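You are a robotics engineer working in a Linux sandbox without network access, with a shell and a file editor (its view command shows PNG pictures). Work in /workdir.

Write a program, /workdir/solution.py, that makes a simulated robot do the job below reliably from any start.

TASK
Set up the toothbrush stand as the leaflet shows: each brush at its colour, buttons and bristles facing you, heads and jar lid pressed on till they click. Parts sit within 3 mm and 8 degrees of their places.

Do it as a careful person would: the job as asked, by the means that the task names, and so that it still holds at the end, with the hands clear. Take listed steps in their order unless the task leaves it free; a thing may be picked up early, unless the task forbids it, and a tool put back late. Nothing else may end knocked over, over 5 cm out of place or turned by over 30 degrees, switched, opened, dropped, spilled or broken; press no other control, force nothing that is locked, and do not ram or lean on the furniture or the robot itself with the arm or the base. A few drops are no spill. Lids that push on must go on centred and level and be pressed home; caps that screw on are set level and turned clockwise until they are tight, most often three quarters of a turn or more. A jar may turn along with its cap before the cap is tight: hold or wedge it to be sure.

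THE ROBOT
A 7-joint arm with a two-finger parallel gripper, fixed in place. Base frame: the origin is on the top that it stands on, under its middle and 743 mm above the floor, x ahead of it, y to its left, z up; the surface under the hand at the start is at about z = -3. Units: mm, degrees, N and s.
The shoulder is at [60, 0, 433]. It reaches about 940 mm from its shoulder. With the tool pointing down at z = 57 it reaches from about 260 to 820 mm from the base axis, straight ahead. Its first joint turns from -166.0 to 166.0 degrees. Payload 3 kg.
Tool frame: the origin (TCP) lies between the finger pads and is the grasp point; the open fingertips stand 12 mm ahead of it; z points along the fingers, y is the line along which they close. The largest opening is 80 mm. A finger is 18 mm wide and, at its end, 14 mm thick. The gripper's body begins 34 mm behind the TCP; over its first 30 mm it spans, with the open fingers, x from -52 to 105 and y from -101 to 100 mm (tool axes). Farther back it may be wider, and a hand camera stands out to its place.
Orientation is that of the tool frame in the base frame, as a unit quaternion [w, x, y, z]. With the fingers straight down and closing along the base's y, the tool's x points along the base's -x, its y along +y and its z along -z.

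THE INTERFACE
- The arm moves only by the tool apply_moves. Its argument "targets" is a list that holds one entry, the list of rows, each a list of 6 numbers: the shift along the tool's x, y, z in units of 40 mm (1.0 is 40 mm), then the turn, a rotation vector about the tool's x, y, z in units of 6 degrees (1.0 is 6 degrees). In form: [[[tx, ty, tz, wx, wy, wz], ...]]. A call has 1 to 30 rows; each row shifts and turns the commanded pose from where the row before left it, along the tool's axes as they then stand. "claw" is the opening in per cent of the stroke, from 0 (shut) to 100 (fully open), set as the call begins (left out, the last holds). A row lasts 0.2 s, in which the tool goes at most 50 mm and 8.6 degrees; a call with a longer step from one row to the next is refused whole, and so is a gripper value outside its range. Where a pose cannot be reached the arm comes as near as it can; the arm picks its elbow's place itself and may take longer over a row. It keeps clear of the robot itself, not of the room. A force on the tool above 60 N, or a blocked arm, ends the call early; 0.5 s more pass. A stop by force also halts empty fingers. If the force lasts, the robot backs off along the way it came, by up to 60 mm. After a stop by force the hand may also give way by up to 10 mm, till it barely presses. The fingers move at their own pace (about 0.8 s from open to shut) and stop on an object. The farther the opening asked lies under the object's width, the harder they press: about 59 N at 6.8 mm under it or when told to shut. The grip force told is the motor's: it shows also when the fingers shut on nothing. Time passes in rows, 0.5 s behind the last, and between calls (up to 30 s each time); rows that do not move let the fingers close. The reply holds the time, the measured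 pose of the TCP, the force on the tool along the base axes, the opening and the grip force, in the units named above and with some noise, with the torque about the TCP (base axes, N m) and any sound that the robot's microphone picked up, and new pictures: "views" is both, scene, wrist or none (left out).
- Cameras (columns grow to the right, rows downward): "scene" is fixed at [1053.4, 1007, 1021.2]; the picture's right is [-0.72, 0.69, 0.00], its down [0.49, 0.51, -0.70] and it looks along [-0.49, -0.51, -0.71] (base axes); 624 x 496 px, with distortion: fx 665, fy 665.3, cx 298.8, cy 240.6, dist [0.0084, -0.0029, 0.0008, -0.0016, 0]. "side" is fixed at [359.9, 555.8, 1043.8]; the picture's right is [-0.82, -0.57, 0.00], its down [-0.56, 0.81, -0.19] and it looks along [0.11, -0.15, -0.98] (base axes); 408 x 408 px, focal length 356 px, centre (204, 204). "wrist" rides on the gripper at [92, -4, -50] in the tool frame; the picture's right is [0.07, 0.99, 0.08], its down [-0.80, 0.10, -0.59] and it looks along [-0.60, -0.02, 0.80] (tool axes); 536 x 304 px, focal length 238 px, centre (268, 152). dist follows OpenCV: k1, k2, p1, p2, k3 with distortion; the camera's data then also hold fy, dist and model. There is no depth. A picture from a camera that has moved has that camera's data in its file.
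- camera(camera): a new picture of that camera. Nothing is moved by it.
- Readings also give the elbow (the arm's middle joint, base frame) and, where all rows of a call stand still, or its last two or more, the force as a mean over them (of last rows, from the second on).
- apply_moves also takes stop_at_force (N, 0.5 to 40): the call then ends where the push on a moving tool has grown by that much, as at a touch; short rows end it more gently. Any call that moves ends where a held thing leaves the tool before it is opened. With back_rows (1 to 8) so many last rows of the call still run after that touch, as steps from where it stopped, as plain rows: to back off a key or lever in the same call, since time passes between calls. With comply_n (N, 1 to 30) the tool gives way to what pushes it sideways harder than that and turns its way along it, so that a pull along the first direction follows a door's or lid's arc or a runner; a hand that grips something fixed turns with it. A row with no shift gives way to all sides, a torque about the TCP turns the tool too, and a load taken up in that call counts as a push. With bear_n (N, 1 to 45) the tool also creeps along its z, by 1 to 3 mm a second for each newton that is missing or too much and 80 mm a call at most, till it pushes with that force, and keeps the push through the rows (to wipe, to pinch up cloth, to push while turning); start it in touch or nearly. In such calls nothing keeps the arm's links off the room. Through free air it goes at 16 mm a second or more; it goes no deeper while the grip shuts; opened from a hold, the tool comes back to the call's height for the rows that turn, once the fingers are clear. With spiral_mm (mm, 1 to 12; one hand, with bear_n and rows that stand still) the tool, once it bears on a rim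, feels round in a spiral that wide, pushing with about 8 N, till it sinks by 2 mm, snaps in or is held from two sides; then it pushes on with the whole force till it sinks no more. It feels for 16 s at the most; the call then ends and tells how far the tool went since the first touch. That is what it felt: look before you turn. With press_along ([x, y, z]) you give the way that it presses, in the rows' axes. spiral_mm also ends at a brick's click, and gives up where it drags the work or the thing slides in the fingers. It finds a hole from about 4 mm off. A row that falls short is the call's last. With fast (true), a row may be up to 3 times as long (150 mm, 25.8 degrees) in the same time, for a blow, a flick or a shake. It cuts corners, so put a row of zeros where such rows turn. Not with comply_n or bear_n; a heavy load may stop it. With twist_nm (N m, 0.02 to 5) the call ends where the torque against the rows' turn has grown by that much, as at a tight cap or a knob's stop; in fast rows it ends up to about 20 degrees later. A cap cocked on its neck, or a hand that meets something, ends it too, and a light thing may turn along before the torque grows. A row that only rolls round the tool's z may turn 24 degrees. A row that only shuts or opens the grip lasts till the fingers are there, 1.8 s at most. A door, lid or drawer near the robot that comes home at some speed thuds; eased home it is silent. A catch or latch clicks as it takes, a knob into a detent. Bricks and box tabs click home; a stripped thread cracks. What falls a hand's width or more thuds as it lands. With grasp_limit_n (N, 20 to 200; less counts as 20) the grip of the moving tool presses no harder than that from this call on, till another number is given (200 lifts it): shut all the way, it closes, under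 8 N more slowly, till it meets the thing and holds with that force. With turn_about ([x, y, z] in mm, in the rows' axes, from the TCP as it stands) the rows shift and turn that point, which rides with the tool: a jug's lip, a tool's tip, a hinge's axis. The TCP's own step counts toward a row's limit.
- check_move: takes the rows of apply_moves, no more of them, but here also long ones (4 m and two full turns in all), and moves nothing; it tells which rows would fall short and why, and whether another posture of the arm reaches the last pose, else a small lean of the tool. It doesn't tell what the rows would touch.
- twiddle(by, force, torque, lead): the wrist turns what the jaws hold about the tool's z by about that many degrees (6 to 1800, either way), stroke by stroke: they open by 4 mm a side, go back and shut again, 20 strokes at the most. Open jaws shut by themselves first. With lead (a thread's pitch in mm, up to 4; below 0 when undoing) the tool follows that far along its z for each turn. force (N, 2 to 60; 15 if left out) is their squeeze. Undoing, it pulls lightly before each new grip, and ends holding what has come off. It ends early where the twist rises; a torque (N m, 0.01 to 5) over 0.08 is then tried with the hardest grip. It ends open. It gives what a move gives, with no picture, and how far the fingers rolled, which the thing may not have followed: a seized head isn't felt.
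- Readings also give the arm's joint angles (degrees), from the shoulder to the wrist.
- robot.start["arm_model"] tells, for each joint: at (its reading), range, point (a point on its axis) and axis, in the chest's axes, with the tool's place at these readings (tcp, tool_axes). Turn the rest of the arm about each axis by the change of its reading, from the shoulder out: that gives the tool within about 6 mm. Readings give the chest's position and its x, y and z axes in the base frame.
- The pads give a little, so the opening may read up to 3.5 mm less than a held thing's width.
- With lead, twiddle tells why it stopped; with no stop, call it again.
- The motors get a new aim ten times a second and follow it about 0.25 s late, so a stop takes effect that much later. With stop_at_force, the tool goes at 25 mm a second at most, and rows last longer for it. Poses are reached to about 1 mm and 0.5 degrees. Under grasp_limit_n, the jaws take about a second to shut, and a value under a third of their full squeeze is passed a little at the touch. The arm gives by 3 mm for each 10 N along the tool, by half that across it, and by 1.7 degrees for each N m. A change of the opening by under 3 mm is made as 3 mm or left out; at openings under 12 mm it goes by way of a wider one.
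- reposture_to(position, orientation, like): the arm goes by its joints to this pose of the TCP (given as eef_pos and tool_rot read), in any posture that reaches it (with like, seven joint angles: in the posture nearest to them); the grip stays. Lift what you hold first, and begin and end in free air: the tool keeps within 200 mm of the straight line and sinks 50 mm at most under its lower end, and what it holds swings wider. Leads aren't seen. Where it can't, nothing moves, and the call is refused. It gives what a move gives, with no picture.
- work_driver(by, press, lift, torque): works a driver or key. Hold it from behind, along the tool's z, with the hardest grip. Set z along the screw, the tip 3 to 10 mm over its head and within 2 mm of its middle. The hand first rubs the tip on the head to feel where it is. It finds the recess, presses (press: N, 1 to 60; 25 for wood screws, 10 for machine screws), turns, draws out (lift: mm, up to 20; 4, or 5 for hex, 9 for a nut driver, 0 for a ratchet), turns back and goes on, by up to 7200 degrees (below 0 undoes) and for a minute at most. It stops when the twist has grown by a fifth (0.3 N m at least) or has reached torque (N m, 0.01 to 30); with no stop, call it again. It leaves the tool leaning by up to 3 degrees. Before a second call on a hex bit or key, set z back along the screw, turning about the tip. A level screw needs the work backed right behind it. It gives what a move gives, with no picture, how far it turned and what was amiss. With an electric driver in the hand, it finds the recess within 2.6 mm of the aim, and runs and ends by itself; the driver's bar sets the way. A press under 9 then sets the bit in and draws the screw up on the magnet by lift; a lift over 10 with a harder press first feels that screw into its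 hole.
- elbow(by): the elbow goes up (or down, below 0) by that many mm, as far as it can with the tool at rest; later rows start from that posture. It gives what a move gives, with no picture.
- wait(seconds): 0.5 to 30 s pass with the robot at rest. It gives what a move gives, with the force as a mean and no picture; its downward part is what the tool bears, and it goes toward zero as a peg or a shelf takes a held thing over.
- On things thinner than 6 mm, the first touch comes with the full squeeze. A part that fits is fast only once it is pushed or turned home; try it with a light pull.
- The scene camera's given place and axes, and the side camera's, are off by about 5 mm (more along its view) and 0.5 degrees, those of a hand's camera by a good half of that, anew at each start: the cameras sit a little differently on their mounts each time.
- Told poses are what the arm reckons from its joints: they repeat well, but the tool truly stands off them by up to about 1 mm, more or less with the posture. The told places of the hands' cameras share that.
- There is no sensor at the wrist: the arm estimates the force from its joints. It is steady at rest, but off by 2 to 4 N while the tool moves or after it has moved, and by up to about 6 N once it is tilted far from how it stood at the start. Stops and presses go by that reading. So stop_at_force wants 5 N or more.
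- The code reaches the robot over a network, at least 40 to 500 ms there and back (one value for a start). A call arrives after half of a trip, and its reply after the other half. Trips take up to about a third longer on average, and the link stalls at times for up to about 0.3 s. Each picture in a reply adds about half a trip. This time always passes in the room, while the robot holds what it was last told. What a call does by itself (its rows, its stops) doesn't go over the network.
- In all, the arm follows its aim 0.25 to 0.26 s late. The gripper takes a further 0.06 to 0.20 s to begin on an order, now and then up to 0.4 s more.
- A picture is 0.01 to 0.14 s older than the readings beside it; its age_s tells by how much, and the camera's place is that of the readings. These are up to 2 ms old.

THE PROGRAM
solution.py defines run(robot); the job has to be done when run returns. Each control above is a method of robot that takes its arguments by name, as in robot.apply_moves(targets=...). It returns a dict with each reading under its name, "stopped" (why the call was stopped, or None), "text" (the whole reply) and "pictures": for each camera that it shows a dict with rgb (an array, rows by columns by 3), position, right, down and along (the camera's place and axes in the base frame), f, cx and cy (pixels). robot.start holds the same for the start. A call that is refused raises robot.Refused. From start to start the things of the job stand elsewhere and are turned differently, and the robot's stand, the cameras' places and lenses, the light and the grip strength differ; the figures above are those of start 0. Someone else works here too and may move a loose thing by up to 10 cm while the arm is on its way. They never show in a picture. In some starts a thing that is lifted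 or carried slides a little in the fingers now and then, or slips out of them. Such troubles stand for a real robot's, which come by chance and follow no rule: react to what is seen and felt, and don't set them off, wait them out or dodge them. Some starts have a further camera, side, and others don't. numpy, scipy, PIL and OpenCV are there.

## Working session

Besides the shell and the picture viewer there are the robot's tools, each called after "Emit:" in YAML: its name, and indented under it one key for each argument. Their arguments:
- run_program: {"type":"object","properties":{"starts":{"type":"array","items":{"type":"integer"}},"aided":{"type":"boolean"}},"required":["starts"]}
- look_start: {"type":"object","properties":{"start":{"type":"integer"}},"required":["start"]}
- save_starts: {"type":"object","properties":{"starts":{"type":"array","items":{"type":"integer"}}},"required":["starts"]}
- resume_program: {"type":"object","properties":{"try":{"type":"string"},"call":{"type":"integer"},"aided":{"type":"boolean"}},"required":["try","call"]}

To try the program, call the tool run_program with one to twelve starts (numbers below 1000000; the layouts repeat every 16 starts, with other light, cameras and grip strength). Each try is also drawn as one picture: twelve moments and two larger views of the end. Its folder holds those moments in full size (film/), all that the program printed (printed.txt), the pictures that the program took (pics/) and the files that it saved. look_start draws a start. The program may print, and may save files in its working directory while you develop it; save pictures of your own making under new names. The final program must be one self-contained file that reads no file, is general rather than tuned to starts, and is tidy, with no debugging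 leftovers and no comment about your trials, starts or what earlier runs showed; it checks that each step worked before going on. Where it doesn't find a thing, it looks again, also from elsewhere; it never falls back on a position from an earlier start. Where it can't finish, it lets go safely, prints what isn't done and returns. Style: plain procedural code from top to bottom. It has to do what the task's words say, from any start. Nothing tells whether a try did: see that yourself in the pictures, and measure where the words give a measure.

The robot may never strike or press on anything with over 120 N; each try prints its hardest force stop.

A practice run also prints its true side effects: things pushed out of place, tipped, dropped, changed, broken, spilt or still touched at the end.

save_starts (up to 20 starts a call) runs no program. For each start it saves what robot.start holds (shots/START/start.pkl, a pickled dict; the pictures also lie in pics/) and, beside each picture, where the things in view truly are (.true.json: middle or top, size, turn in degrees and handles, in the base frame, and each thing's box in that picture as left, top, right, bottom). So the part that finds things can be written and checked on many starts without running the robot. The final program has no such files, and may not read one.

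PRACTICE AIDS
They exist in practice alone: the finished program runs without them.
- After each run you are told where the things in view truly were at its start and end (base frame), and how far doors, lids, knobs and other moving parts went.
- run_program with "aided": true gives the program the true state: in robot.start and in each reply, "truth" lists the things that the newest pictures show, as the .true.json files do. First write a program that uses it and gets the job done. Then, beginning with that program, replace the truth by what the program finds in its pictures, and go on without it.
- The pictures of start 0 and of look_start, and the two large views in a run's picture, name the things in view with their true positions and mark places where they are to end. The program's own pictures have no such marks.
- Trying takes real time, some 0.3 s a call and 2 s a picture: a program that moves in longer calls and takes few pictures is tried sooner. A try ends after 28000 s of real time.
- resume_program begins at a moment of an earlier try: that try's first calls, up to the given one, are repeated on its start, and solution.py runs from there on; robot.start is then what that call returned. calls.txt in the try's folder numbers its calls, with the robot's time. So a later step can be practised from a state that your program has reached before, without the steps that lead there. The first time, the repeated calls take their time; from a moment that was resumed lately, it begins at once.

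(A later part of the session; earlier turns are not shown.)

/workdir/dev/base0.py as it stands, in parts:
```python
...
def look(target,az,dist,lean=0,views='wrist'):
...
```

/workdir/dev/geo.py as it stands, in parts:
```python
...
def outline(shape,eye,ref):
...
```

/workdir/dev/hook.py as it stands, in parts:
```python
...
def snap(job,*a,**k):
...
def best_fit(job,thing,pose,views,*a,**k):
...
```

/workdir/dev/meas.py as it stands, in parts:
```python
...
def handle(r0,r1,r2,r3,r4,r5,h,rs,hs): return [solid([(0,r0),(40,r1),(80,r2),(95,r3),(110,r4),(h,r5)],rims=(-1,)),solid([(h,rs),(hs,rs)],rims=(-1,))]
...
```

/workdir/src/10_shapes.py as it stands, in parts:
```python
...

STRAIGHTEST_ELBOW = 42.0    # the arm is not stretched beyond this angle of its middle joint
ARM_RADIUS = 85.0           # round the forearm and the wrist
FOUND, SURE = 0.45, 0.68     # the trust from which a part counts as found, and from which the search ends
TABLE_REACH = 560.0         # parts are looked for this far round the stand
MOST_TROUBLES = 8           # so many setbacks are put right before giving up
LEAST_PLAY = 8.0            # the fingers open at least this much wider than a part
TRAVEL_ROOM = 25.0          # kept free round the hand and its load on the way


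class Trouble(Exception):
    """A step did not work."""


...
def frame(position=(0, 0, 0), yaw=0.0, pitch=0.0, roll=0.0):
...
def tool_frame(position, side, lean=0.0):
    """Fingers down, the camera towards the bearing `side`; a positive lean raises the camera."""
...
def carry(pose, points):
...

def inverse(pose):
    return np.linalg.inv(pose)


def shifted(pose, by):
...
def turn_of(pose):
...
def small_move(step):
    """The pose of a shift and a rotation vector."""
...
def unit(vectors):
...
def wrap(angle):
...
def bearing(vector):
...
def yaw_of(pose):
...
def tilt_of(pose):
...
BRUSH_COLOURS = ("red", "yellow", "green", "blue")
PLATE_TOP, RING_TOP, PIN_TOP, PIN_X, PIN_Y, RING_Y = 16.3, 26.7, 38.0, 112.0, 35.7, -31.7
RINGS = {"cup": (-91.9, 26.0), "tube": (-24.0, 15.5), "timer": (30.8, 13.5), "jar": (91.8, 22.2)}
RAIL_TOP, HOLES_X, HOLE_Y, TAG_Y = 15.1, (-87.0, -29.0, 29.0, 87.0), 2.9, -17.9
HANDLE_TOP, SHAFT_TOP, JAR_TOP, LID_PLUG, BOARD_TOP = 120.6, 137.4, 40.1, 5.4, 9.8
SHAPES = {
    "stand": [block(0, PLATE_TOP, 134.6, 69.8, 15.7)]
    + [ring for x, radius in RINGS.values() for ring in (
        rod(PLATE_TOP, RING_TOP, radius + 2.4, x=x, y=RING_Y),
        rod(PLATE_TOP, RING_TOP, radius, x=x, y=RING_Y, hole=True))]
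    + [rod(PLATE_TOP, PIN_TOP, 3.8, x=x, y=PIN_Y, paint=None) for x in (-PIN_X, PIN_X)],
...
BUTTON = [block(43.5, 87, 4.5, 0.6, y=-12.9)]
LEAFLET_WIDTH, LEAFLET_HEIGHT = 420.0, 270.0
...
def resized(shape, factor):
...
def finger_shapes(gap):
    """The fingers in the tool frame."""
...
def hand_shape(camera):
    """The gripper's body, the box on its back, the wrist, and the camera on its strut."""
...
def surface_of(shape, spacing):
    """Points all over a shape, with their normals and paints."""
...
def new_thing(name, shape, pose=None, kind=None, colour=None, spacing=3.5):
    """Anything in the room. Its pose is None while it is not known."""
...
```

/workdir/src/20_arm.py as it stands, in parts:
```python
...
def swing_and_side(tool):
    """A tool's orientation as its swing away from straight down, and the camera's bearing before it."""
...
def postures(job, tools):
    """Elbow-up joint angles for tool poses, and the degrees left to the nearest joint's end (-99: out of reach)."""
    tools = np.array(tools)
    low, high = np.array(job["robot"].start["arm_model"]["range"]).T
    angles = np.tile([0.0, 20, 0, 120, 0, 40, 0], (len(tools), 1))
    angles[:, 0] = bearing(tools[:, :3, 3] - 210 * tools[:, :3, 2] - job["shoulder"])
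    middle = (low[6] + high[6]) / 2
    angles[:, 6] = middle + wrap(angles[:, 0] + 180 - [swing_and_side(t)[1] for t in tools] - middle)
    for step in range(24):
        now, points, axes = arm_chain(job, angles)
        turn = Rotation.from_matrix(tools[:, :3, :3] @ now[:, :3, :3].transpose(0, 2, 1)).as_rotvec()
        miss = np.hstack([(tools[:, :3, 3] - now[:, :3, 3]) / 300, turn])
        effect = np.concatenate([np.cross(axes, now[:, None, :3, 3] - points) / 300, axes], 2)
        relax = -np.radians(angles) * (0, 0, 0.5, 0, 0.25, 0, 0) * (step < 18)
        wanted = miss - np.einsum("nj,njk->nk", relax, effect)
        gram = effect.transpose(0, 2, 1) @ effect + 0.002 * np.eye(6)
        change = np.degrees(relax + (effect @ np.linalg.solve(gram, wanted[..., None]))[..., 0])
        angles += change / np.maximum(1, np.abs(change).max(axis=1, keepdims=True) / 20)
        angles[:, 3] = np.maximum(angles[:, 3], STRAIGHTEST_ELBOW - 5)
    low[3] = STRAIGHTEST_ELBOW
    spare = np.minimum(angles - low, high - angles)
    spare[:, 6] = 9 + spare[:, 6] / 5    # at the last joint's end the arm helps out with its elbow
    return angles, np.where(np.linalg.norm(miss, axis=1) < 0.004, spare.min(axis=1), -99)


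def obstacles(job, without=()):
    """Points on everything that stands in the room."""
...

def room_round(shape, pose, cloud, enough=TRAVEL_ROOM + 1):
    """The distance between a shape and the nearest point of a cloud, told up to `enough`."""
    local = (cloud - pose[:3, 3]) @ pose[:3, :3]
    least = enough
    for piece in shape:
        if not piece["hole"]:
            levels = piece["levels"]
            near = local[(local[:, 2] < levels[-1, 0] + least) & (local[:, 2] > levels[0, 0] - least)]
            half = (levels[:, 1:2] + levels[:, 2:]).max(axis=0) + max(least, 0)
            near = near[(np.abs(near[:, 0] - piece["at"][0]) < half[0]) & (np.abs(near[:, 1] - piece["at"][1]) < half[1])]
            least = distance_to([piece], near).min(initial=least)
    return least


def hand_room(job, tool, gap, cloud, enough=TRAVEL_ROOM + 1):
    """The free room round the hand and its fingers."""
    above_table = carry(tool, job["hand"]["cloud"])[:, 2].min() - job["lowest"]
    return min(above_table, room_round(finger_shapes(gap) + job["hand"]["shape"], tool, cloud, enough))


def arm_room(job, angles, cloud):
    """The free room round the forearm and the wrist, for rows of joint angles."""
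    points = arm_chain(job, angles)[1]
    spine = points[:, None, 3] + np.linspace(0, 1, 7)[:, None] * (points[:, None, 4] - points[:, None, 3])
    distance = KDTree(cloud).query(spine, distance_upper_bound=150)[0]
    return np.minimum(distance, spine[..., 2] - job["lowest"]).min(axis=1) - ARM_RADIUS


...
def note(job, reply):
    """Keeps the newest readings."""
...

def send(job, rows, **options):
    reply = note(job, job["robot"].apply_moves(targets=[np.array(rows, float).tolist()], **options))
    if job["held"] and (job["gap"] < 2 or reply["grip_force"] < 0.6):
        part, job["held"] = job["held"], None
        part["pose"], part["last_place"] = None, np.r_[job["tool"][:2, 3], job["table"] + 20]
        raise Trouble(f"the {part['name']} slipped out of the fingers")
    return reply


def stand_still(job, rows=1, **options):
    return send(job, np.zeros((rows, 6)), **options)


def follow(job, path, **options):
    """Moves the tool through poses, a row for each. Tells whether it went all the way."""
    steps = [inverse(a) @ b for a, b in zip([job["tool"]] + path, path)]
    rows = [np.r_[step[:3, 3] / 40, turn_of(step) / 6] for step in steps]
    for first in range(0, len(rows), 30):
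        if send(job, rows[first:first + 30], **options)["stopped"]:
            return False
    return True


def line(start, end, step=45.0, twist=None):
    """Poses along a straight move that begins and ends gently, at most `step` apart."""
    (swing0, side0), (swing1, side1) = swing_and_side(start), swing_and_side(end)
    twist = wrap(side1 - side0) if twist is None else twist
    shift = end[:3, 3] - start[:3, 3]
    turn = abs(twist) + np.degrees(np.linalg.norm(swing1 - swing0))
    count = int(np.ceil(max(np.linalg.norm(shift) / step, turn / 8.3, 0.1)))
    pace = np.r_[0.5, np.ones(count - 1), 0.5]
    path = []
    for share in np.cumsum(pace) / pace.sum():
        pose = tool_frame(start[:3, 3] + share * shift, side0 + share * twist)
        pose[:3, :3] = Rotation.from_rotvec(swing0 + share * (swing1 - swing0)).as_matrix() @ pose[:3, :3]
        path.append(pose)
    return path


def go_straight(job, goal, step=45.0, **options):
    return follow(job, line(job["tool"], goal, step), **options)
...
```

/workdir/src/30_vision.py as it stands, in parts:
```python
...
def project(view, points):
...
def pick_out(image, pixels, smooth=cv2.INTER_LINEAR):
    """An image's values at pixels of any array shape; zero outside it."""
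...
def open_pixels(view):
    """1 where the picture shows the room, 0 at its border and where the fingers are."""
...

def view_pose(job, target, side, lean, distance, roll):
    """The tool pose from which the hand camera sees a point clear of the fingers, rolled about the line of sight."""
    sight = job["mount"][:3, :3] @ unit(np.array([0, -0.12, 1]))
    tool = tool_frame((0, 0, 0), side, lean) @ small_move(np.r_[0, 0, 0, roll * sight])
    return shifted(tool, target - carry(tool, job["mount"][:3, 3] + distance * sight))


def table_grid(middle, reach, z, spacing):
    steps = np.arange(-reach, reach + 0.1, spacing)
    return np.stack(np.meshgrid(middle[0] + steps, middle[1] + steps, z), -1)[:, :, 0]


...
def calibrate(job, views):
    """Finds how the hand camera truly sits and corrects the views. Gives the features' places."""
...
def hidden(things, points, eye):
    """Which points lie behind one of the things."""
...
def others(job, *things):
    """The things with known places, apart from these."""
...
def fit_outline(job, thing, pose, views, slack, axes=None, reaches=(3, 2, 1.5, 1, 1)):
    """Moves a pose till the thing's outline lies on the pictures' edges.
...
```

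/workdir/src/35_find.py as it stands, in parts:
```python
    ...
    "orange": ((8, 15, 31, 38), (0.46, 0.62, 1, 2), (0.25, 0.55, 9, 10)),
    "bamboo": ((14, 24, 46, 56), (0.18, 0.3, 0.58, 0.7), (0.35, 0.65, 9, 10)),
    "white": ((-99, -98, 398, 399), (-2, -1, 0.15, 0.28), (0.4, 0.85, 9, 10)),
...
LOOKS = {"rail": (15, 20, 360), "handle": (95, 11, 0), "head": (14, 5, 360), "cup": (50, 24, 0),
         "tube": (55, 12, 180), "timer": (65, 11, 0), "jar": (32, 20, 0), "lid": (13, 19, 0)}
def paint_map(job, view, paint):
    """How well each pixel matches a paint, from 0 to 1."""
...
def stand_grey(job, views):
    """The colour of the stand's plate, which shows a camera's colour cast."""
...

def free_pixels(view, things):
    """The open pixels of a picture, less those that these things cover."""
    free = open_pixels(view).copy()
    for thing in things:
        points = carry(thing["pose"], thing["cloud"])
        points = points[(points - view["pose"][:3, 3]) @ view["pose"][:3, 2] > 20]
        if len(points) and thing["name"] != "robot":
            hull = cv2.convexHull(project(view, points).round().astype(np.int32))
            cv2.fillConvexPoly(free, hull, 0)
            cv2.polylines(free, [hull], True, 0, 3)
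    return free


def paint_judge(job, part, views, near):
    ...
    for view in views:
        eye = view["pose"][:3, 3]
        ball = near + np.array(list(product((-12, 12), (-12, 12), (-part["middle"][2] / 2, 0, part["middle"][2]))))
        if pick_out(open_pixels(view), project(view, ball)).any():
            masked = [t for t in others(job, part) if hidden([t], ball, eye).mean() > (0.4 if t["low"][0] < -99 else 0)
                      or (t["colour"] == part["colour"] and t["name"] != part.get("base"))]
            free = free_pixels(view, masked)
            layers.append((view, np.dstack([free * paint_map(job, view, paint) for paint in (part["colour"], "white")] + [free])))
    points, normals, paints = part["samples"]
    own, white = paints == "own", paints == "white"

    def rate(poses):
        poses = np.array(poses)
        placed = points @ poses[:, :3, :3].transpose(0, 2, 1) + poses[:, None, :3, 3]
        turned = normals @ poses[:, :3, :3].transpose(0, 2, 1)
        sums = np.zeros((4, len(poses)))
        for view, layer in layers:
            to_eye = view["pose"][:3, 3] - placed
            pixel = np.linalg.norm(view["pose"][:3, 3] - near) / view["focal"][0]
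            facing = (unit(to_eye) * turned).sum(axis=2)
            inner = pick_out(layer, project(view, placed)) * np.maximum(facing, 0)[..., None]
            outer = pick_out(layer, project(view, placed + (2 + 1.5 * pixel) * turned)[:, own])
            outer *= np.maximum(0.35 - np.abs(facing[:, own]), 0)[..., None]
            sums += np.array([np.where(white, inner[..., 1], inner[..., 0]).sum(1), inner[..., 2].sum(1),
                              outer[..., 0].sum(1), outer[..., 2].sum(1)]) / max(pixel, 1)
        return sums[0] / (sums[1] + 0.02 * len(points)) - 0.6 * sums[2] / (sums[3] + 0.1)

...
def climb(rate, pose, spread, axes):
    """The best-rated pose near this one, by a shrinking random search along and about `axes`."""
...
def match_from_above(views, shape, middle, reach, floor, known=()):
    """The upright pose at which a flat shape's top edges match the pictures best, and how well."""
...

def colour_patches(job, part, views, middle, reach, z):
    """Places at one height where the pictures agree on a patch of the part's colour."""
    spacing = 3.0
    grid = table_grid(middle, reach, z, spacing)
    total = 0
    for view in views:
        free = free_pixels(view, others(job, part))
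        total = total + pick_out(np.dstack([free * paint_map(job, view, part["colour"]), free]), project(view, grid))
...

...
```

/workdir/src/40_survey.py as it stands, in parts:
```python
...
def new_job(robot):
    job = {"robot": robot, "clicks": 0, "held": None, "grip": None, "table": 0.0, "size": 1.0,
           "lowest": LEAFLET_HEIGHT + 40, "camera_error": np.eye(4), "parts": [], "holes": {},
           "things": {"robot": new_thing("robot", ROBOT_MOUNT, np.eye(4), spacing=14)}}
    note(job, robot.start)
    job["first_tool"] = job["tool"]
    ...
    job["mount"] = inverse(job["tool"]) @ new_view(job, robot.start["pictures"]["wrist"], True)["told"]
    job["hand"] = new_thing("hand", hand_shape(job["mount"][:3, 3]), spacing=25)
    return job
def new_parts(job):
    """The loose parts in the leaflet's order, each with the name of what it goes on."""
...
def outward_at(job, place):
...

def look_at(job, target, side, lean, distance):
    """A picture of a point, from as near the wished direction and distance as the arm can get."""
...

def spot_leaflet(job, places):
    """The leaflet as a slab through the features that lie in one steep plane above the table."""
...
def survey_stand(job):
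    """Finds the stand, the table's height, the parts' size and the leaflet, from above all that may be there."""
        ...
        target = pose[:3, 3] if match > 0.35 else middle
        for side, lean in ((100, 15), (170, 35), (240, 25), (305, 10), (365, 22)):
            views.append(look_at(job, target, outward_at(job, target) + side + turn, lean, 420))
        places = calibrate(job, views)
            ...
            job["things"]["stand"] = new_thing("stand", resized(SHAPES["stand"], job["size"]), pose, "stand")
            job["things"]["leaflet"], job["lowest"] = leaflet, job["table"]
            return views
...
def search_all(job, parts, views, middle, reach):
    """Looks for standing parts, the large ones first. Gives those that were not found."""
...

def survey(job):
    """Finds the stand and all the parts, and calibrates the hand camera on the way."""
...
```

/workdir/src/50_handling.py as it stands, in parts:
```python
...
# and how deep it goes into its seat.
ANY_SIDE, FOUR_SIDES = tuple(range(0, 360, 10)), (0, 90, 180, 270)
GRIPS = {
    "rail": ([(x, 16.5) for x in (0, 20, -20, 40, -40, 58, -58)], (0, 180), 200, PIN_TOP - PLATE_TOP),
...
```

View /workdir/v/a.png

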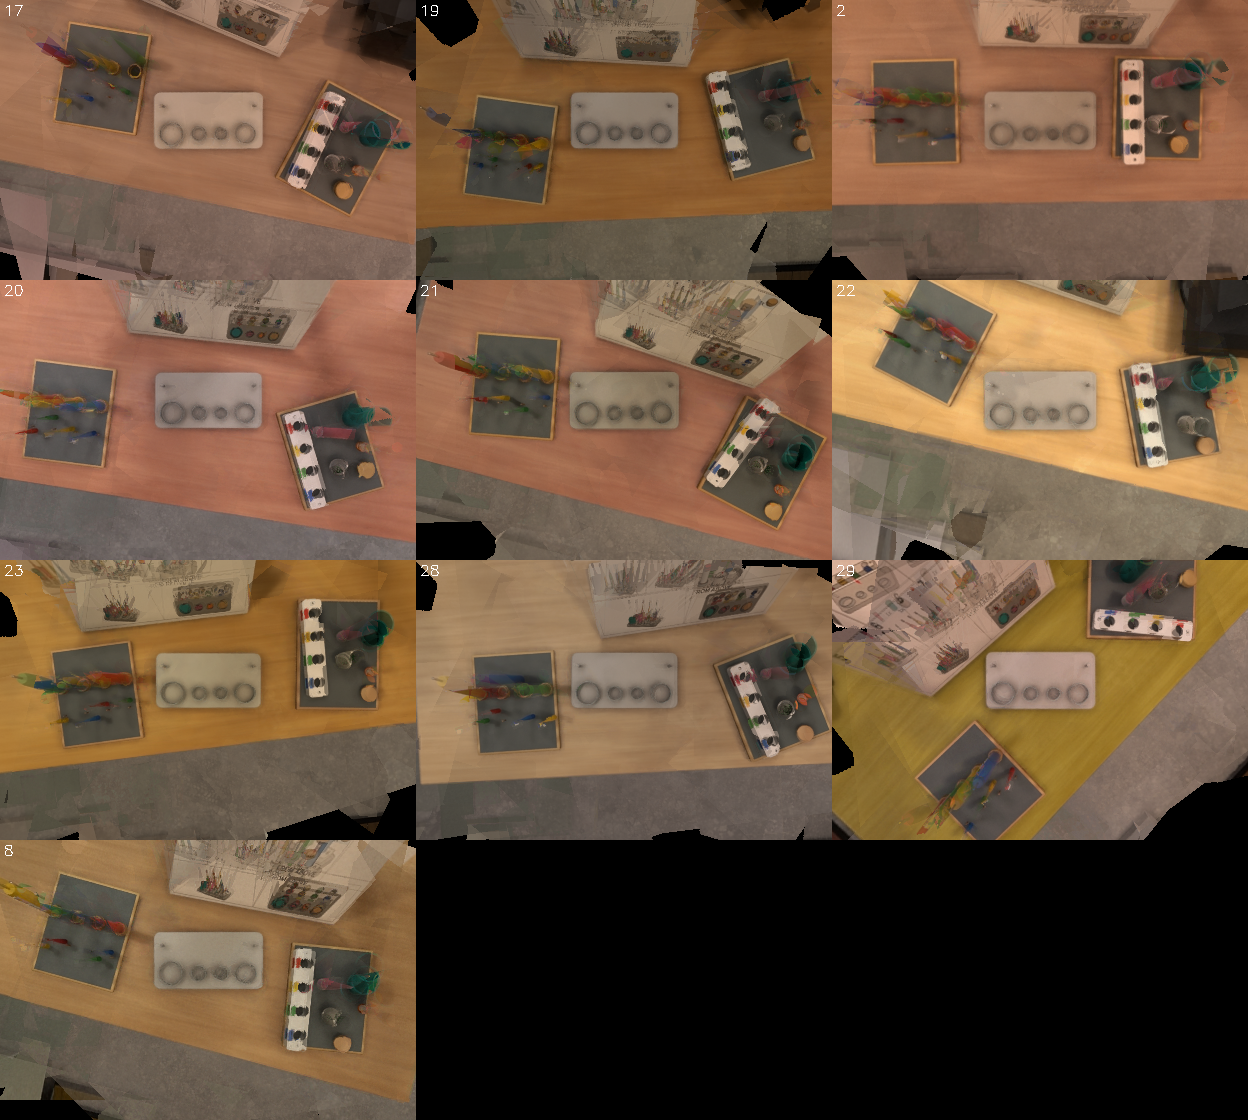

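```bash
cd /workdir && cp -r src /tmp/src_v1 && ls runs/012_start12 && python - <<'E'
import re
def sub(f,a,b,n=1):
    s=open(f).read(); assert s.count(a)>=1,(f,a); open(f,'w').write(s.replace(a,b) if n==0 else s.replace(a,b,n))
def cut(f,a,b,new):
    s=open(f).read(); i=s.index(a); j=s.index(b,i) if b else len(s); open(f,'w').write(s[:i]+new+s[j:])
open('/workdir/dev/ed.py','w').write('''def sub(f,a,b,n=1):
    import glob
    f=glob.glob('/workdir/src/%s_*'%f)[0] if isinstance(f,int) else f
    s=open(f).read(); assert s.count(a)>=1,(f,a); open(f,'w').write(s.replace(a,b) if n==0 else s.replace(a,b,n))
def cut(f,a,b,new):
    import glob
    f=glob.glob('/workdir/src/%s_*'%f)[0] if isinstance(f,int) else f
    s=open(f).read(); i=s.index(a); j=s.index(b,i) if b else len(s); open(f,'w').write(s[:i]+new+s[j:])
''')
exec(open('/workdir/dev/ed.py').read())
cut(10,'STRAIGHTEST_ELBOW =','\n\nclass Trouble','''STRAIGHTEST_ELBOW = 42.0    # the arm is not stretched beyond this angle of its middle joint
ARM_RADIUS = 85.0           # round the forearm and the wrist
FOUND, SURE = 0.45, 0.68    # the trust from which a part counts as found, and from which the search ends
TABLE_REACH = 560.0         # parts are looked for this far round the stand
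MAP_REACH, MAP_CELL = 1200.0, 4.0    # of the maps, which look down on the room round the robot
LEAST_PLAY = 8.0            # the fingers open at least this much wider than a part
TRAVEL_ROOM = 25.0          # kept free round the hand and its load on the way
STANDING_TILT = 20.0        # a part that leans more than this counts as fallen
MOST_MOVES, MOST_TROUBLES = 50, 14    # so many grips and setbacks before giving up
''')
sub(10,'''def inverse(pose):''','''def carry_all(poses, points):
    return points @ poses[:, :3, :3].transpose(0, 2, 1) + poses[:, None, :3, 3]


def inverse(pose):''')
sub(10,'''HANDLE_TOP, SHAFT_TOP, JAR_TOP, LID_PLUG, BOARD_TOP = 120.6, 137.4, 40.1, 5.4, 9.8
''','''HANDLE_TOP, SHAFT_TOP, JAR_TOP, LID_PLUG = 120.6, 137.4, 40.1, 5.4
BOARD_TOP, COLLAR_TOP, COLLAR_RADIUS = 9.8, 21.0, 18.0
''')
cut(20,'def hand_room(','def arm_room(','''def cells(points):
    """The rows and columns of points in the maps."""
    index = np.clip((points[..., :2] + MAP_REACH) / MAP_CELL + 0.5, 0, 2 * MAP_REACH / MAP_CELL).astype(int)
    return index[..., 1], index[..., 0]


def disc(radius):
    return cv2.getStructuringElement(cv2.MORPH_ELLIPSE, (2 * round(radius / MAP_CELL) + 1,) * 2)


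def above_floor(job, points):
    return points[..., 2] - job["floor"][cells(points)]


''')
sub(20,'spine[..., 2] - job["lowest"]','above_floor(job, spine)')
sub(20,'def room_round(shape, pose, cloud, enough=TRAVEL_ROOM + 1):','def room_round(shape, pose, cloud, enough=TRAVEL_ROOM):')
cut(20,'def send(',None,'''def send(job, rows, **options):
    reply = note(job, job["robot"].apply_moves(targets=[np.array(rows, float).tolist()], **options))
    if job["held"] and (job["gap"] < job["least_gap"] or reply["grip_force"] < 0.6):
        part, job["held"] = job["held"], None
        part["pose"], part["last_place"] = None, np.r_[job["tool"][:2, 3], job["table"] + 20]
        raise Trouble(f"the {part['name']} slipped out of the fingers")
    return reply


def stand_still(job, rows=1, **options):
    return send(job, np.zeros((rows, 6)), **options)


def follow(job, path, **options):
    """Moves the tool through poses, a row for each. Tells whether it went all the way."""
    steps = inverse(np.array([job["tool"], *path[:-1]])) @ path
    rows = [np.r_[step[:3, 3] / 40, turn_of(step) / 6] for step in steps]
    for first in range(0, len(rows), 30):
        if send(job, rows[first:first + 30], **options)["stopped"]:
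            return False
    return True


def between(start, end, twist, places, shares):
    """Tool poses at some places, each turned by its share of the way from one pose to another."""
    (swing0, side), (swing1, _) = swing_and_side(start), swing_and_side(end)
    level = Rotation.from_euler("ZX", [(side + share * twist, 180) for share in shares], degrees=True)
    poses = np.tile(np.eye(4), (len(shares), 1, 1))
    poses[:, :3, :3] = (Rotation.from_rotvec(swing0 + np.outer(shares, swing1 - swing0)) * level).as_matrix()
    poses[:, :3, 3] = places
    return poses


def rows_to_turn(start, end, twist):
    return (abs(twist) + np.degrees(np.linalg.norm(swing_and_side(end)[0] - swing_and_side(start)[0]))) / 8.3


def go_straight(job, goal, step=45.0, **options):
    """A straight move that begins and ends gently, in rows of at most `step`. Tells whether it went all the way."""
    start = job["tool"]
    shift, twist = (goal - start)[:3, 3], wrap(swing_and_side(goal)[1] - swing_and_side(start)[1])
    count = int(np.ceil(max(np.linalg.norm(shift) / step, rows_to_turn(start, goal, twist), 0.1)))
    shares = np.minimum((np.arange(count + 1) + 0.5) / count, 1)
    return follow(job, between(start, goal, twist, start[:3, 3] + np.outer(shares, shift), shares), **options)


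def risk_of(job, path):
    """The length of a path, counted more where a load is high, near loose parts or near the table's edge."""
    lengths = np.linalg.norm(np.diff(path[:, :3, 3], axis=0, prepend=job["tool"][None, :3, 3]), axis=1) + 3
    if not job["held"]:
        return lengths.sum()
    load = carry_all(path @ job["grip"], job["held"]["middle"][None])[:, 0]
    risk = 1 + (load[:, 2] - job["table"]) / 50 + 6 * np.maximum(1 - job["inland"][cells(load)] / 120, 0)
    for part in job["parts"]:
        if not part["placed"] and part is not job["held"] and part["pose"] is not None:
            risk += part["high"][2] / 40 * np.exp(-((load - part["pose"][:3, 3])[:, :2] ** 2).sum(axis=1) / 70 ** 2)
    return lengths @ risk


def low_path(job, goal, twist, body, skylines, bows, timing):
    """A path along a curve, just high enough for the `body` points, and slow near its ends."""
    start = job["tool"]
    t = (1 - np.cos(np.linspace(0, np.pi, 70))) / 2
    places = start[:3, 3] + np.column_stack([t, 3 * t * (1 - t) ** 2, 3 * t ** 2 * (1 - t)]) @ [(goal - start)[:3, 3], *bows]
    shares = np.interp(t, timing, (0, 1))
    points = carry_all(between(start, goal, twist, places, shares).astype(np.float32), body)
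    swept = np.r_[0, np.linalg.norm(np.diff(points[:, ::40, :2], axis=0), axis=2).max(axis=1).cumsum()]
    zone = np.digitize(np.minimum(swept, swept[-1] - swept), (30, 90))
    lift = (skylines[(zone[:, None], *cells(points))] - points[..., 2]).max(axis=1) + TRAVEL_ROOM
    places[:, 2] += (lift - np.maximum(np.abs(swept[:, None] - swept) - 20, 0)).max(axis=1, initial=0)
    places, shares = np.vstack([start[:3, 3], places, goal[:3, 3]]), np.r_[0, shares, 1]
    rows = np.linalg.norm(np.diff(places, axis=0), axis=1) / np.r_[20, np.take((12, 25, 40), zone[1:]), 20]
    rows = np.r_[0, np.maximum(rows, np.diff(shares) * rows_to_turn(start, goal, twist) + 1e-6).cumsum()]
    even = np.linspace(0, rows[-1], int(rows[-1]) + 2)[1:]
    places = np.column_stack([np.interp(even, rows, column) for column in places.T])
    return between(start, goal, twist, places, np.interp(even, rows, shares))


def route(job, goal, gap):
    """A low, clear path to a pose that turns the way that the wrist allows."""
    start, cloud, dice = job["tool"], obstacles(job), np.random.default_rng(0)
    outward = [bearing(t[:3, 3] - 210 * t[:3, 2] - job["shoulder"]) for t in (start, goal)]
    roughly = wrap(outward[1] - outward[0]) - (postures(job, [goal])[0][0, 6] - job["reply"]["joint angles"][6])
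    twist = roughly + wrap(swing_and_side(goal)[1] - swing_and_side(start)[1] - roughly)
    skyline = job["floor"].copy()
    np.maximum.at(skyline, cells(cloud), cloud[:, 2])
    skylines = np.array([cv2.dilate(skyline, disc(room)) for room in (5, 12, TRAVEL_ROOM)])
    body = [job["hand"]["cloud"]] + [surface_of(finger_shapes(opening), 9)[0] for opening in {job["gap"], gap}]
    body = np.vstack(body + [carry(job["grip"], job["held"]["cloud"][::5])] if job["held"] else body, dtype=np.float32)
    for arch in (0, 60, 120, 200, 300):
        timings = ((0, 1), (0, 0.5), (0.5, 1), (0.25, 0.75)) * (14 if job["held"] else 2)
        bows = dice.normal((0, 0, arch), (100, 100, 0), (len(timings), 2, 3))
        bows[:4, :, :2] = 0
        paths = [low_path(job, goal, twist, body, skylines, *way) for way in zip(bows, timings)]
        for path in sorted(paths, key=lambda path: risk_of(job, path)):
            angles, spare = postures(job, [start, *path])
            room = arm_room(job, angles, cloud)
            if spare.min() > min(0, *spare[[0, -1]] - 2) and room.min() > min(-5, *room[[0, -1]] - 5):
                return path
    raise Trouble("there is no clear way for the arm")


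def travel(job, goal, gap=None):
    """Goes to a pose round all that is known, setting the fingers' opening on the way. Tells whether it got there."""
    options = {} if gap is None else {"claw": gap / 0.8}
    if abs(job["reply"]["joint angles"][2]) > 25:
        note(job, job["robot"].elbow(by=100))
    for _ in range(3):
        follow(job, route(job, goal, gap or job["gap"]), **options)
        if "force" in (job["reply"]["stopped"] or ""):
            raise Trouble("the arm met something on its way")
        miss = inverse(job["tool"]) @ goal
        if np.linalg.norm(miss[:3, 3]) < 4 and np.linalg.norm(turn_of(miss)) < 2.5:
            return True
    return False
''')
sub(20,'''    spare[:, 6] = 9 + spare[:, 6] / 5    # at the last joint's end the arm helps out with its elbow''','''    spare[:, 6] = 7 + spare[:, 6] / 2    # at the last joint's end the arm helps out a little with its elbow''')
E
cat runs/012_start12/*.txt | grep -c "truly"; grep -l truly -r runs/012_start12 | head
```

```text
calls.txt
film
film.png
log.txt
pics
printed.txt
rec.pkl
solution.py
texts.txt
0
runs/012_start12/solution.py
```

```bash
cd /workdir && python - <<'E'
exec(open('/workdir/dev/ed.py').read())
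sub(35,'''"bamboo": ((14, 24, 46, 56), (0.18, 0.3, 0.58, 0.7), (0.35, 0.65, 9, 10)),''','''"bamboo": ((14, 24, 46, 56), (0.18, 0.3, 0.58, 0.7), (0.2, 0.45, 9, 10)),''')
cut(35,'def free_pixels(','    points, normals, paints = part["samples"]','''def free_pixels(view, things, part=None, place=None):
    """The open pixels of a picture, less those that these things cover.

    Given a part and its place, a thing of another colour covers it only with what is in front of that place.
    """
    free, eye = open_pixels(view).copy(), view["pose"][:3, 3]
    for thing in things:
        points = carry(thing["pose"], thing["cloud"])
        points = points[(points - eye) @ view["pose"][:3, 2] > 20]
        if part and (thing["colour"] != part["colour"] or thing["name"] == part["base"]):
            points = points[((points - place) @ unit(eye - place) > 0) & (points[:, 2] > place[2] - 25)]
        if len(points) and thing["name"] != "robot":
            hull = cv2.convexHull(project(view, points).round().astype(np.int32))
            cv2.fillConvexPoly(free, hull, 0)
            cv2.polylines(free, [hull], True, 0, 3)
    return free


def paint_judge(job, part, views, near):
    """A function that rates poses near a place: the part's colours must fill its outline and end there."""
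    layers = []
    for view in views:
        if pick_out(open_pixels(view), project(view, near + np.array(list(product((-20, 20), repeat=3))))).any():
            free = free_pixels(view, others(job, part, job["things"]["stand"]), part, near)
            layers.append((view, np.dstack([free * paint_map(job, view, paint) for paint in (part["colour"], "white")] + [free])))
''')
sub(35,'''        placed = points @ poses[:, :3, :3].transpose(0, 2, 1) + poses[:, None, :3, 3]
        turned = normals @ poses[:, :3, :3].transpose(0, 2, 1)
''','''        placed, turned = carry_all(poses, points), normals @ poses[:, :3, :3].transpose(0, 2, 1)
''')
cut(35,'def colour_patches(',None,'''def colour_patches(job, part, views, middle, reach, heights):
    """Places at some heights where the pictures agree on a patch of the part's colour, the clearest first."""
    spacing = 3.0
    grid = np.array([table_grid(middle, reach, z, spacing) for z in heights])
    known = [thing for thing in others(job, part) if thing["kind"] != "stand" or part["colour"] == "white"]
    total = 0
    for view in views:
        free = free_pixels(view, known)
        total = total + pick_out(np.dstack([free * paint_map(job, view, part["colour"]), free]), project(view, grid))
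    blur = 0.6 * LOOKS[part["kind"]][1] / spacing
    standing_out = np.array([cv2.GaussianBlur(share, None, blur) - 0.8 * cv2.GaussianBlur(share, None, 3 * blur)
                             for share in total[..., 0] / (total[..., 1] + 0.1 * len(views))])
    peaks = (standing_out == maximum_filter(standing_out, 7)) & (standing_out > 0.04)
    return grid[peaks][np.argsort(-standing_out[peaks])[:5]]


def top_pieces(part):
    return [piece for piece in part["shape"] if piece["levels"][-1, 0] > part["high"][2] - 1]


def standing_guesses(job, part, views, middle, reach):
    """Groups of likely poses of a part that stands on a board or the table, and how rough they are."""
    height, _, period = LOOKS[part["kind"]]
    height *= job["size"]
    for floor in (job["table"] + BOARD_TOP * job["size"], job["table"]):
        if part["kind"] in ("rail", "lid", "cup", "jar"):
            pose = match_from_above(views, top_pieces(part), middle, reach, floor, others(job, part))[0]
            for yaw in (0, 180) if period else (0,):
                yield [pose @ frame(yaw=yaw)], None
        if part["kind"] not in ("rail", "lid"):
            for patch in colour_patches(job, part, views, middle, reach, [floor + height]):
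                yield [frame(patch - (0, 0, height), yaw) for yaw in range(0, period or 1, 15)], (3, 3, 0, 0, 0, 8)


def fallen_guesses(job, part, views, middle, reach):
    """Groups of likely poses of a part that may lie or lean on anything, and how rough they are."""
    period = LOOKS[part["kind"]][2]
    if part["kind"] not in ("rail", "lid"):
        levels = np.percentile(part["samples"][0][:, 2], (12, 50, 88))
        patches = colour_patches(job, part, views, middle, reach, job["table"] + np.array([5, 13, 21, 29, 38, 50, 65]))
        for tilts, patch in product(((78, 90, 102), (0, 20, 40, 60)), patches[:4]):
            ways = product(range(0, 360, 10), tilts, levels, range(0, period or 1, 90))
            yield [frame(patch, heading, tilt) @ frame((0, 0, -z), yaw) for heading, tilt, z, yaw in ways], (6, 6, 4, 5, 5, 6)
    if part["kind"] in ("rail", "lid", "cup", "jar"):
        for height in (10, 0, 5, 16, 22, 28):
            known = others(job, part, job["things"]["stand"] if height > 12 else part)
            yield [match_from_above(views, top_pieces(part), middle, reach, job["table"] + height, known)[0]], None


def ways_round(part, pose, flips):
    """The poses in which a part fills about the same room: spun, and if wanted end over end."""
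    spins = {"rail": (0, 180), "head": range(0, 360, 45), "tube": range(0, 180, 45)}.get(part["kind"], (0,))
    levels = part["samples"][0][:, 2]
    ends = [pose, pose @ frame((0, 0, levels.min() + levels.max()), roll=180)] if flips and part["kind"] != "rail" else [pose]
    return [end @ frame(yaw=spin) for end in ends for spin in spins]


def measure(job, part, views, poses, spread, slack):
    """Refines the best of some poses by colour, then by outline. Gives its trust (0 to 1) and the pose."""
    rate = paint_judge(job, part, views, carry_all(np.array(poses), part["middle"][None]).mean(axis=(0, 1)))
    rates = rate(poses)
    pose = poses[rates.argmax()]
    if rates.max() < 0.05:
        return 0.0, pose
    if spread:
        pose = climb(rate, pose, spread, frame(carry(pose, part["middle"])))
    pose, support = best_fit(job, part, pose, views, slack, frame(carry(pose, part["middle"])))
    return support * np.interp(rate([pose])[0], (0, 0.22 if part["colour"] == "white" else 0.35, 1), (0, 0.88, 1.1)), pose


def most_trusted(found):
    return max(found, key=lambda entry: entry[0])


def search(job, part, views, middle, reach, fallen=False):
    """The most trusted pose of a part within `reach` of a place: its trust and the pose."""
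    slack = (3, 3, 3, 4, 4, 6) if fallen else (3, 3, 1, 0, 0, 6)
    best = (0.0, None)
    for poses, spread in (fallen_guesses if fallen else standing_guesses)(job, part, views, middle, reach):
        found = measure(job, part, views, poses, spread, slack)
        if fallen and found[0] > max(0.3, best[0] - 0.15):
            found = most_trusted(measure(job, part, views, [pose], None, slack) for pose in ways_round(part, found[1], True))
        best = most_trusted([best, found])
        if best[0] > SURE + 0.1 * fallen:
            break
    return best


def guess_button(job, handle, views):
    """Turns a handle's pose till its pale button is where the pictures show it, or else where they could not look."""
    angles = np.arange(-180, 180)
    outward = np.column_stack([np.sin(np.radians(angles)), -np.cos(np.radians(angles)), 0 * angles])
    local = (13.6 * outward + np.outer(np.arange(48, 82, 3), (0, 0, 1))[:, None]) * job["size"]
    points, outward = carry(handle["pose"], local), outward @ handle["pose"][:3, :3].T
    votes, weights = np.zeros(360), np.zeros(360)
    for view in views:
        eye, pixels = view["pose"][:3, 3], project(view, points)
        to_eye = unit(eye - points)
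        across = to_eye - (to_eye @ handle["pose"][:3, 2])[..., None] * handle["pose"][:3, 2]
        weight = np.maximum((unit(across) * outward).sum(axis=2) - 0.5, 0) * pick_out(open_pixels(view), pixels)
        weight *= ~hidden(others(job, handle), points.reshape(-1, 3), eye).reshape(weight.shape)
        weight *= np.maximum(np.linalg.norm(across, axis=2) - 0.25, 0) * 250 / np.linalg.norm(eye - points[0, 0])
        if (weight > 0).mean() > 0.1:
            colours = pick_out(view["rgb"], pixels) / job["grey"]["wrist"]
            saturation = 1 - colours.min(axis=2) / (colours.max(axis=2) + 0.01)
            paleness = np.interp(saturation / np.percentile(saturation[weight > 0], 75), (0.5, 0.9), (1, -1))
            votes += (weight * paleness).mean(axis=0)
            weights += weight.mean(axis=0)
    apart = np.abs(wrap(angles[:, None] - angles))
    nearness = np.clip((24 - apart) / 8, 0, 1) + 0.04 * np.maximum(1 - apart / 120, 0)
    handle["pose"] = handle["pose"] @ frame(yaw=angles[(nearness @ (votes / (weights + 0.004))).argmax()])


def fit_button(job, handle, view):
    """Turns a handle's pose till the button's outline lies on the picture's edges. Tells whether it does."""
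    aside = wrap(bearing(carry(inverse(handle["pose"]), view["pose"][:3, 3])) + 90)
    button = new_thing("button", resized(BUTTON, job["size"]))
    support, pose = most_trusted(fit_outline(job, button, handle["pose"] @ frame(yaw=yaw), [view], (0, 0, 1, 0, 0, 6),
                                             handle["pose"], (2, 1.5, 1, 1))[1::-1] for yaw in (0, -12, 12))
    if support > 0.65:
        handle["pose"] = handle["pose"] @ frame(yaw=yaw_of(inverse(handle["pose"]) @ pose))
    return support > 0.65 and abs(aside) < 35
''')

sub(40,'''           "lowest": LEAFLET_HEIGHT + 40, "camera_error": np.eye(4), "parts": [], "holes": {},
''','''           "camera_error": np.eye(4), "parts": [], "holes": {},
           "floor": np.full(table_grid((0, 0), MAP_REACH, 0, MAP_CELL).shape[:2], LEAFLET_HEIGHT + 40, np.float32),
''')
sub(40,'hand_shape(job["mount"][:3, 3]), spacing=25)','hand_shape(job["mount"][:3, 3]), spacing=11)')
cut(40,'def look_at(','def spot_leaflet','''def look_at(job, target, side, slant, distance):
    """A picture of a point, from as near the wished bearing, slant and distance as the arm can get."""
    changes = product(range(-170, 181, 10), (0, 12, -12, 24), (0, 50, 110), (0, 25, -25, 50, -50))
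    changes = sorted(changes, key=lambda change: np.abs(change) @ (1, 1.5, 0.4, 0.35))
    cloud = obstacles(job)
    for first in range(0, len(changes), 120):
        tools = np.array([view_pose(job, target, side + a, slant + b, distance + c, d) for a, b, c, d in changes[first:first + 120]])
        angles, spare = postures(job, tools)
        height = np.minimum(above_floor(job, carry_all(tools, job["hand"]["cloud"])).min(axis=1), tools[:, 2, 3] - job["table"] - 160)
        for tool in tools[(spare > 7) & (arm_room(job, angles, cloud) > 15) & (height > TRAVEL_ROOM)]:
            if room_round(finger_shapes(80) + job["hand"]["shape"], tool, cloud) >= TRAVEL_ROOM:
                travel(job, tool, 80)
                return snap(job)
    raise Trouble("no pose for a picture is in reach")


''')
cut(30,'def view_pose(','def table_grid','''def view_pose(job, target, side, slant, distance, roll):
    """The tool pose from which the hand camera sees a point clear of the fingers, rolled about the line of sight."""
    sight = job["mount"][:3, :3] @ unit(np.array([0, -0.12, 1]))
    tool = tool_frame((0, 0, 0), side, np.degrees(np.arccos(sight[2])) - slant) @ small_move(np.r_[0, 0, 0, roll * sight])
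    return shifted(tool, target - carry(tool, job["mount"][:3, 3] + distance * sight))


''')
sub(40,'''        for side, lean in ((100, 15), (170, 35), (240, 25), (305, 10), (365, 22)):
            views.append(look_at(job, target, outward_at(job, target) + side + turn, lean, 420))''','''        for side, slant in ((100, 13), (170, -7), (240, 3), (305, 18), (365, 6)):
            views.append(look_at(job, target, outward_at(job, target) + side + turn, slant, 420))''')
sub(40,'''job["things"]["leaflet"], job["lowest"] = leaflet, job["table"]''','''job["things"]["leaflet"], job["floor"][:] = leaflet, job["table"]''')
cut(40,'def survey(job):',None,'''def map_table(job, views):
    """Maps the floor under the parts with the boards and their collars, the table's edge, and the bare level spots."""
    grid = table_grid((0, 0), MAP_REACH, job["table"] + BOARD_TOP / 2, MAP_CELL)
    shown = np.array([pick_out(free_pixels(view, others(job)), project(view, grid)) > 0.99 for view in views])
    colours = np.sort(np.where(shown[..., None], [pick_out(view["rgb"], project(view, grid)) for view in views], 255), axis=0)
    colours = np.log(np.take_along_axis(colours, shown.sum(axis=0)[None, ..., None] // 2, axis=0)[0] + 5.0)

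    def round_about(things, radius):
        under = np.zeros(grid.shape[:2], np.uint8)
        for thing in things:
            under[cells(carry(thing["pose"], thing["cloud"]))] = 1
        return cv2.dilate(under, disc(radius)) > 0

    def same_surface(sample):
        change = colours - np.median(colours[sample & shown.any(axis=0)], axis=0)
        alike = (np.ptp(change, axis=2) < 0.22) & (np.abs(change.mean(axis=2)) < 0.6) & shown.any(axis=0)
        regions = cv2.connectedComponents(cv2.morphologyEx(np.uint8(alike), cv2.MORPH_OPEN, disc(5)), connectivity=4)[1]
        return np.isin(regions, regions[sample & (regions > 0)])

    bare = same_surface(round_about([job["things"]["stand"]], 30))
    job["floor"][:] = job["table"]
    for brushes in (True, False):
        parts = [part for part in job["parts"] if part["pose"] is not None and (part["colour"] in BRUSH_COLOURS) == brushes
                 and part["pose"][2, 3] > job["table"] + BOARD_TOP / 2]
        if parts:
            felt = same_surface(round_about(parts, 30)) & round_about(parts, 170) | round_about(parts, 0)
            middle, (width, length), angle = cv2.minAreaRect(cv2.findNonZero(np.uint8(felt)))
            corners = cv2.boxPoints((middle, (width + 3, length + 3), angle)).round().astype(np.int32)
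            cv2.fillConvexPoly(job["floor"], corners, job["table"] + BOARD_TOP * job["size"])
    bare |= job["floor"] > job["table"] + 1
    for part in job["parts"]:
        if part["kind"] == "handle" and part["pose"] is not None:
            collar = np.linalg.norm((grid - part["pose"][:3, 3])[..., :2], axis=2) < COLLAR_RADIUS
            job["floor"][collar] = job["table"] + COLLAR_TOP * job["size"]
    top = cv2.fillConvexPoly(np.uint8(bare), cv2.convexHull(cv2.findNonZero(np.uint8(bare))), 1)
    job["inland"] = cv2.distanceTransform(top, cv2.DIST_L2, 5) * MAP_CELL
    pegs = round_about([part for part in others(job) if part["kind"] == "head"], 40)
    level = cv2.morphologyEx(job["floor"], cv2.MORPH_GRADIENT, disc(32)) < 1
    good = (level & ~pegs & (cv2.erode(np.uint8(bare), disc(32)) > 0) & (job["inland"] > 55))[::6, ::6]
    job["spots"] = np.dstack([grid[..., :2], job["floor"]])[::6, ::6][good]


def survey(job):
    """Finds the stand and all the parts, calibrates the hand camera on the way, and maps the table."""
    views = survey_stand(job)
    stand, scene = job["things"]["stand"], snap(job, "scene")
    middle = stand["pose"][:3, 3]
    job["grey"] = {"wrist": stand_grey(job, views), "scene": stand_grey(job, [scene])}
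    parts = new_parts(job)
    search_all(job, parts, views + [scene], middle, TABLE_REACH)
    for brushes in (True, False):
        places = [carry(part["pose"], part["middle"]) for part in parts
                  if part["pose"] is not None and (part["colour"] in BRUSH_COLOURS) == brushes]
        for side, slant in ((295, 20), (210, 15), (110, 20)) if places else ():
            target = np.median(places, axis=0)
            views.append(look_at(job, target, outward_at(job, target) + side, slant, 300))
        for side, slant in ((130, 3), (230, 23)) if brushes else ():
            views.append(look_at(job, middle, outward_at(job, middle) + side, slant, 270))
    calibrate(job, views)
    pose, _, factor = fit_outline(job, stand, stand["pose"], views, (2, 2, 3, 0, 0, 1, 2))
    job["size"], job["table"] = job["size"] * factor, pose[2, 3]
    job["things"]["stand"] = new_thing("stand", resized(SHAPES["stand"], job["size"]), pose, "stand")
    job["parts"] = new_parts(job)
    for part in search_all(job, job["parts"], views, middle, TABLE_REACH):
        part["pose"], part["last_place"] = None, middle if part["pose"] is None else part["pose"][:3, 3]
    for part in job["parts"]:
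        if part["kind"] == "handle" and part["pose"] is not None:
            guess_button(job, part, views)
    map_table(job, views)


# ---------------------------------------------------------------- keeping track

def standing(part):
    return tilt_of(part["pose"]) < STANDING_TILT


def middle_of(thing):
    return carry(thing["pose"], thing["middle"])


def seat_of(job, part):
    """The pose in which a part belongs."""
    if part["kind"] == "handle":
        at = job["holes"][part["colour"]], HOLE_Y, 0
    elif part["kind"] in RINGS:
        at = RINGS[part["kind"]][0], RING_Y, PLATE_TOP
    else:
        at = {"rail": (0, PIN_Y, PLATE_TOP), "head": (0, 0, HANDLE_TOP), "lid": (0, 0, JAR_TOP - LID_PLUG)}[part["kind"]]
    place = carry(job["things"][part["base"]]["pose"], np.multiply(at, job["size"]))
    return frame(place, yaw_of(job["things"]["stand"]["pose"]))


def free_turns(part):
    """The turns about its own axis after which a part sits just as well."""
    return {"rail": (0,), "handle": (0,), "head": (0,), "tube": (0, 180)}.get(part["kind"], ANY_SIDE)


def at_seat(job, part):
    miss = inverse(seat_of(job, part)) @ part["pose"]
    return np.linalg.norm(miss[:3, 3]) < 5 and tilt_of(miss) < 5


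def in_plain_sight(job, thing, view):
    points = carry(thing["pose"], thing["cloud"][::len(thing["cloud"]) // 60])
    shown = pick_out(open_pixels(view), project(view, points)) > 0
    return np.mean(shown & ~hidden(others(job, thing), points, view["pose"][:3, 3])) > 0.6


def measure_again(job, part, views):
    """A part's trust and pose near where it was. One picture cannot tell its height and tilt."""
    free = 0.1 if len(views) < 2 else 0.3 if tilt_of(part["pose"]) < 2 else 2
    return measure(job, part, views, [part["pose"]], None, (2, 2, free, free, free, 4 * (part["kind"] != "handle" or free > 1)))


def move_stand(job, pose):
    """Notes a new pose of the stand, and so of all that is fitted on it."""
    stand = job["things"]["stand"]
    for thing in [part for part in job["parts"] if part["placed"]] + [stand]:
        thing["pose"] = pose @ inverse(stand["pose"]) @ thing["pose"]


def take_stock(job, place):
    """Looks at a place from three sides, and notes how the things there stand or lie now."""
    views = [look_at(job, place, outward_at(job, place) + side, 20, 320) for side in (300, 190, 70)]
    stand = job["things"]["stand"]
    if np.linalg.norm(stand["pose"][:3, 3] - place) < 150:
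        starts = stand["pose"], match_from_above(views, stand["shape"], place, 200, job["table"])[0]
        move_stand(job, most_trusted(best_fit(job, stand, pose, views, (3, 3, 0, 0, 0, 2))[::-1] for pose in starts)[1])
    doubtful = []
    for part in sorted(job["parts"], key=lambda part: -np.prod(part["high"] - part["low"])):
        if part["pose"] is None:
            doubtful.append((part, (0.0, None)))
        elif sum(in_plain_sight(job, part, view) for view in views) > 1 and np.linalg.norm(middle_of(part) - place) < 260:
            part["last_place"], found = middle_of(part), measure_again(job, part, views)
            if found[0] > (FOUND if part["placed"] else SURE):
                part["pose"] = found[1]
            else:
                doubtful.append((part, found))
                part["pose"] = part["pose"] if part["placed"] else None
    for part, found in doubtful:
        trust, pose = most_trusted([found, search(job, part, views, place, 280)])
        if trust < SURE or part["kind"] in ("cup", "jar", "lid", "rail"):
            trust, pose = most_trusted([(trust + 0.04, pose), search(job, part, views, place, 280, True)])
        if trust > (SURE if part["placed"] else FOUND):
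            part["pose"] = pose if part["kind"] != "timer" else max(ways_round(part, pose, True), key=lambda way: way[2, 2])
            if part["kind"] == "handle":
                guess_button(job, part, views)
    for part in job["parts"]:
        part["placed"] = part["placed"] and job["things"][part["base"]].get("placed", True) and at_seat(job, part)


def find_again(job, part):
    """Looks for a lost part: first round its last place, then wherever its colour shows on the table."""
    take_stock(job, part["last_place"])
    if part["pose"] is None:
        stand = job["things"]["stand"]["pose"]
        places = [carry(frame(stand[:3, 3], yaw_of(job["things"]["leaflet"]["pose"])), (x, 0, 0)) for x in (-330, 0, 330)]
        views = [look_at(job, place, outward_at(job, place) + side, 10, 480) for place in places for side in (100, 280)]
        views.append(snap(job, "scene"))
        for place in colour_patches(job, part, views, stand[:3, 3], TABLE_REACH, [job["table"] + 15]):
            if part["pose"] is None and np.linalg.norm(place - job["shoulder"]) < 980:
                take_stock(job, place)
    if part["pose"] is None:
        raise Trouble(f"the {part['name']} was not found")
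''')
sub(10,'''MOST_MOVES, MOST''','''ANY_SIDE, FOUR_SIDES = tuple(range(0, 360, 10)), (0, 90, 180, 270)
MOST_MOVES, MOST''')
E
```

```text
(no output)
```

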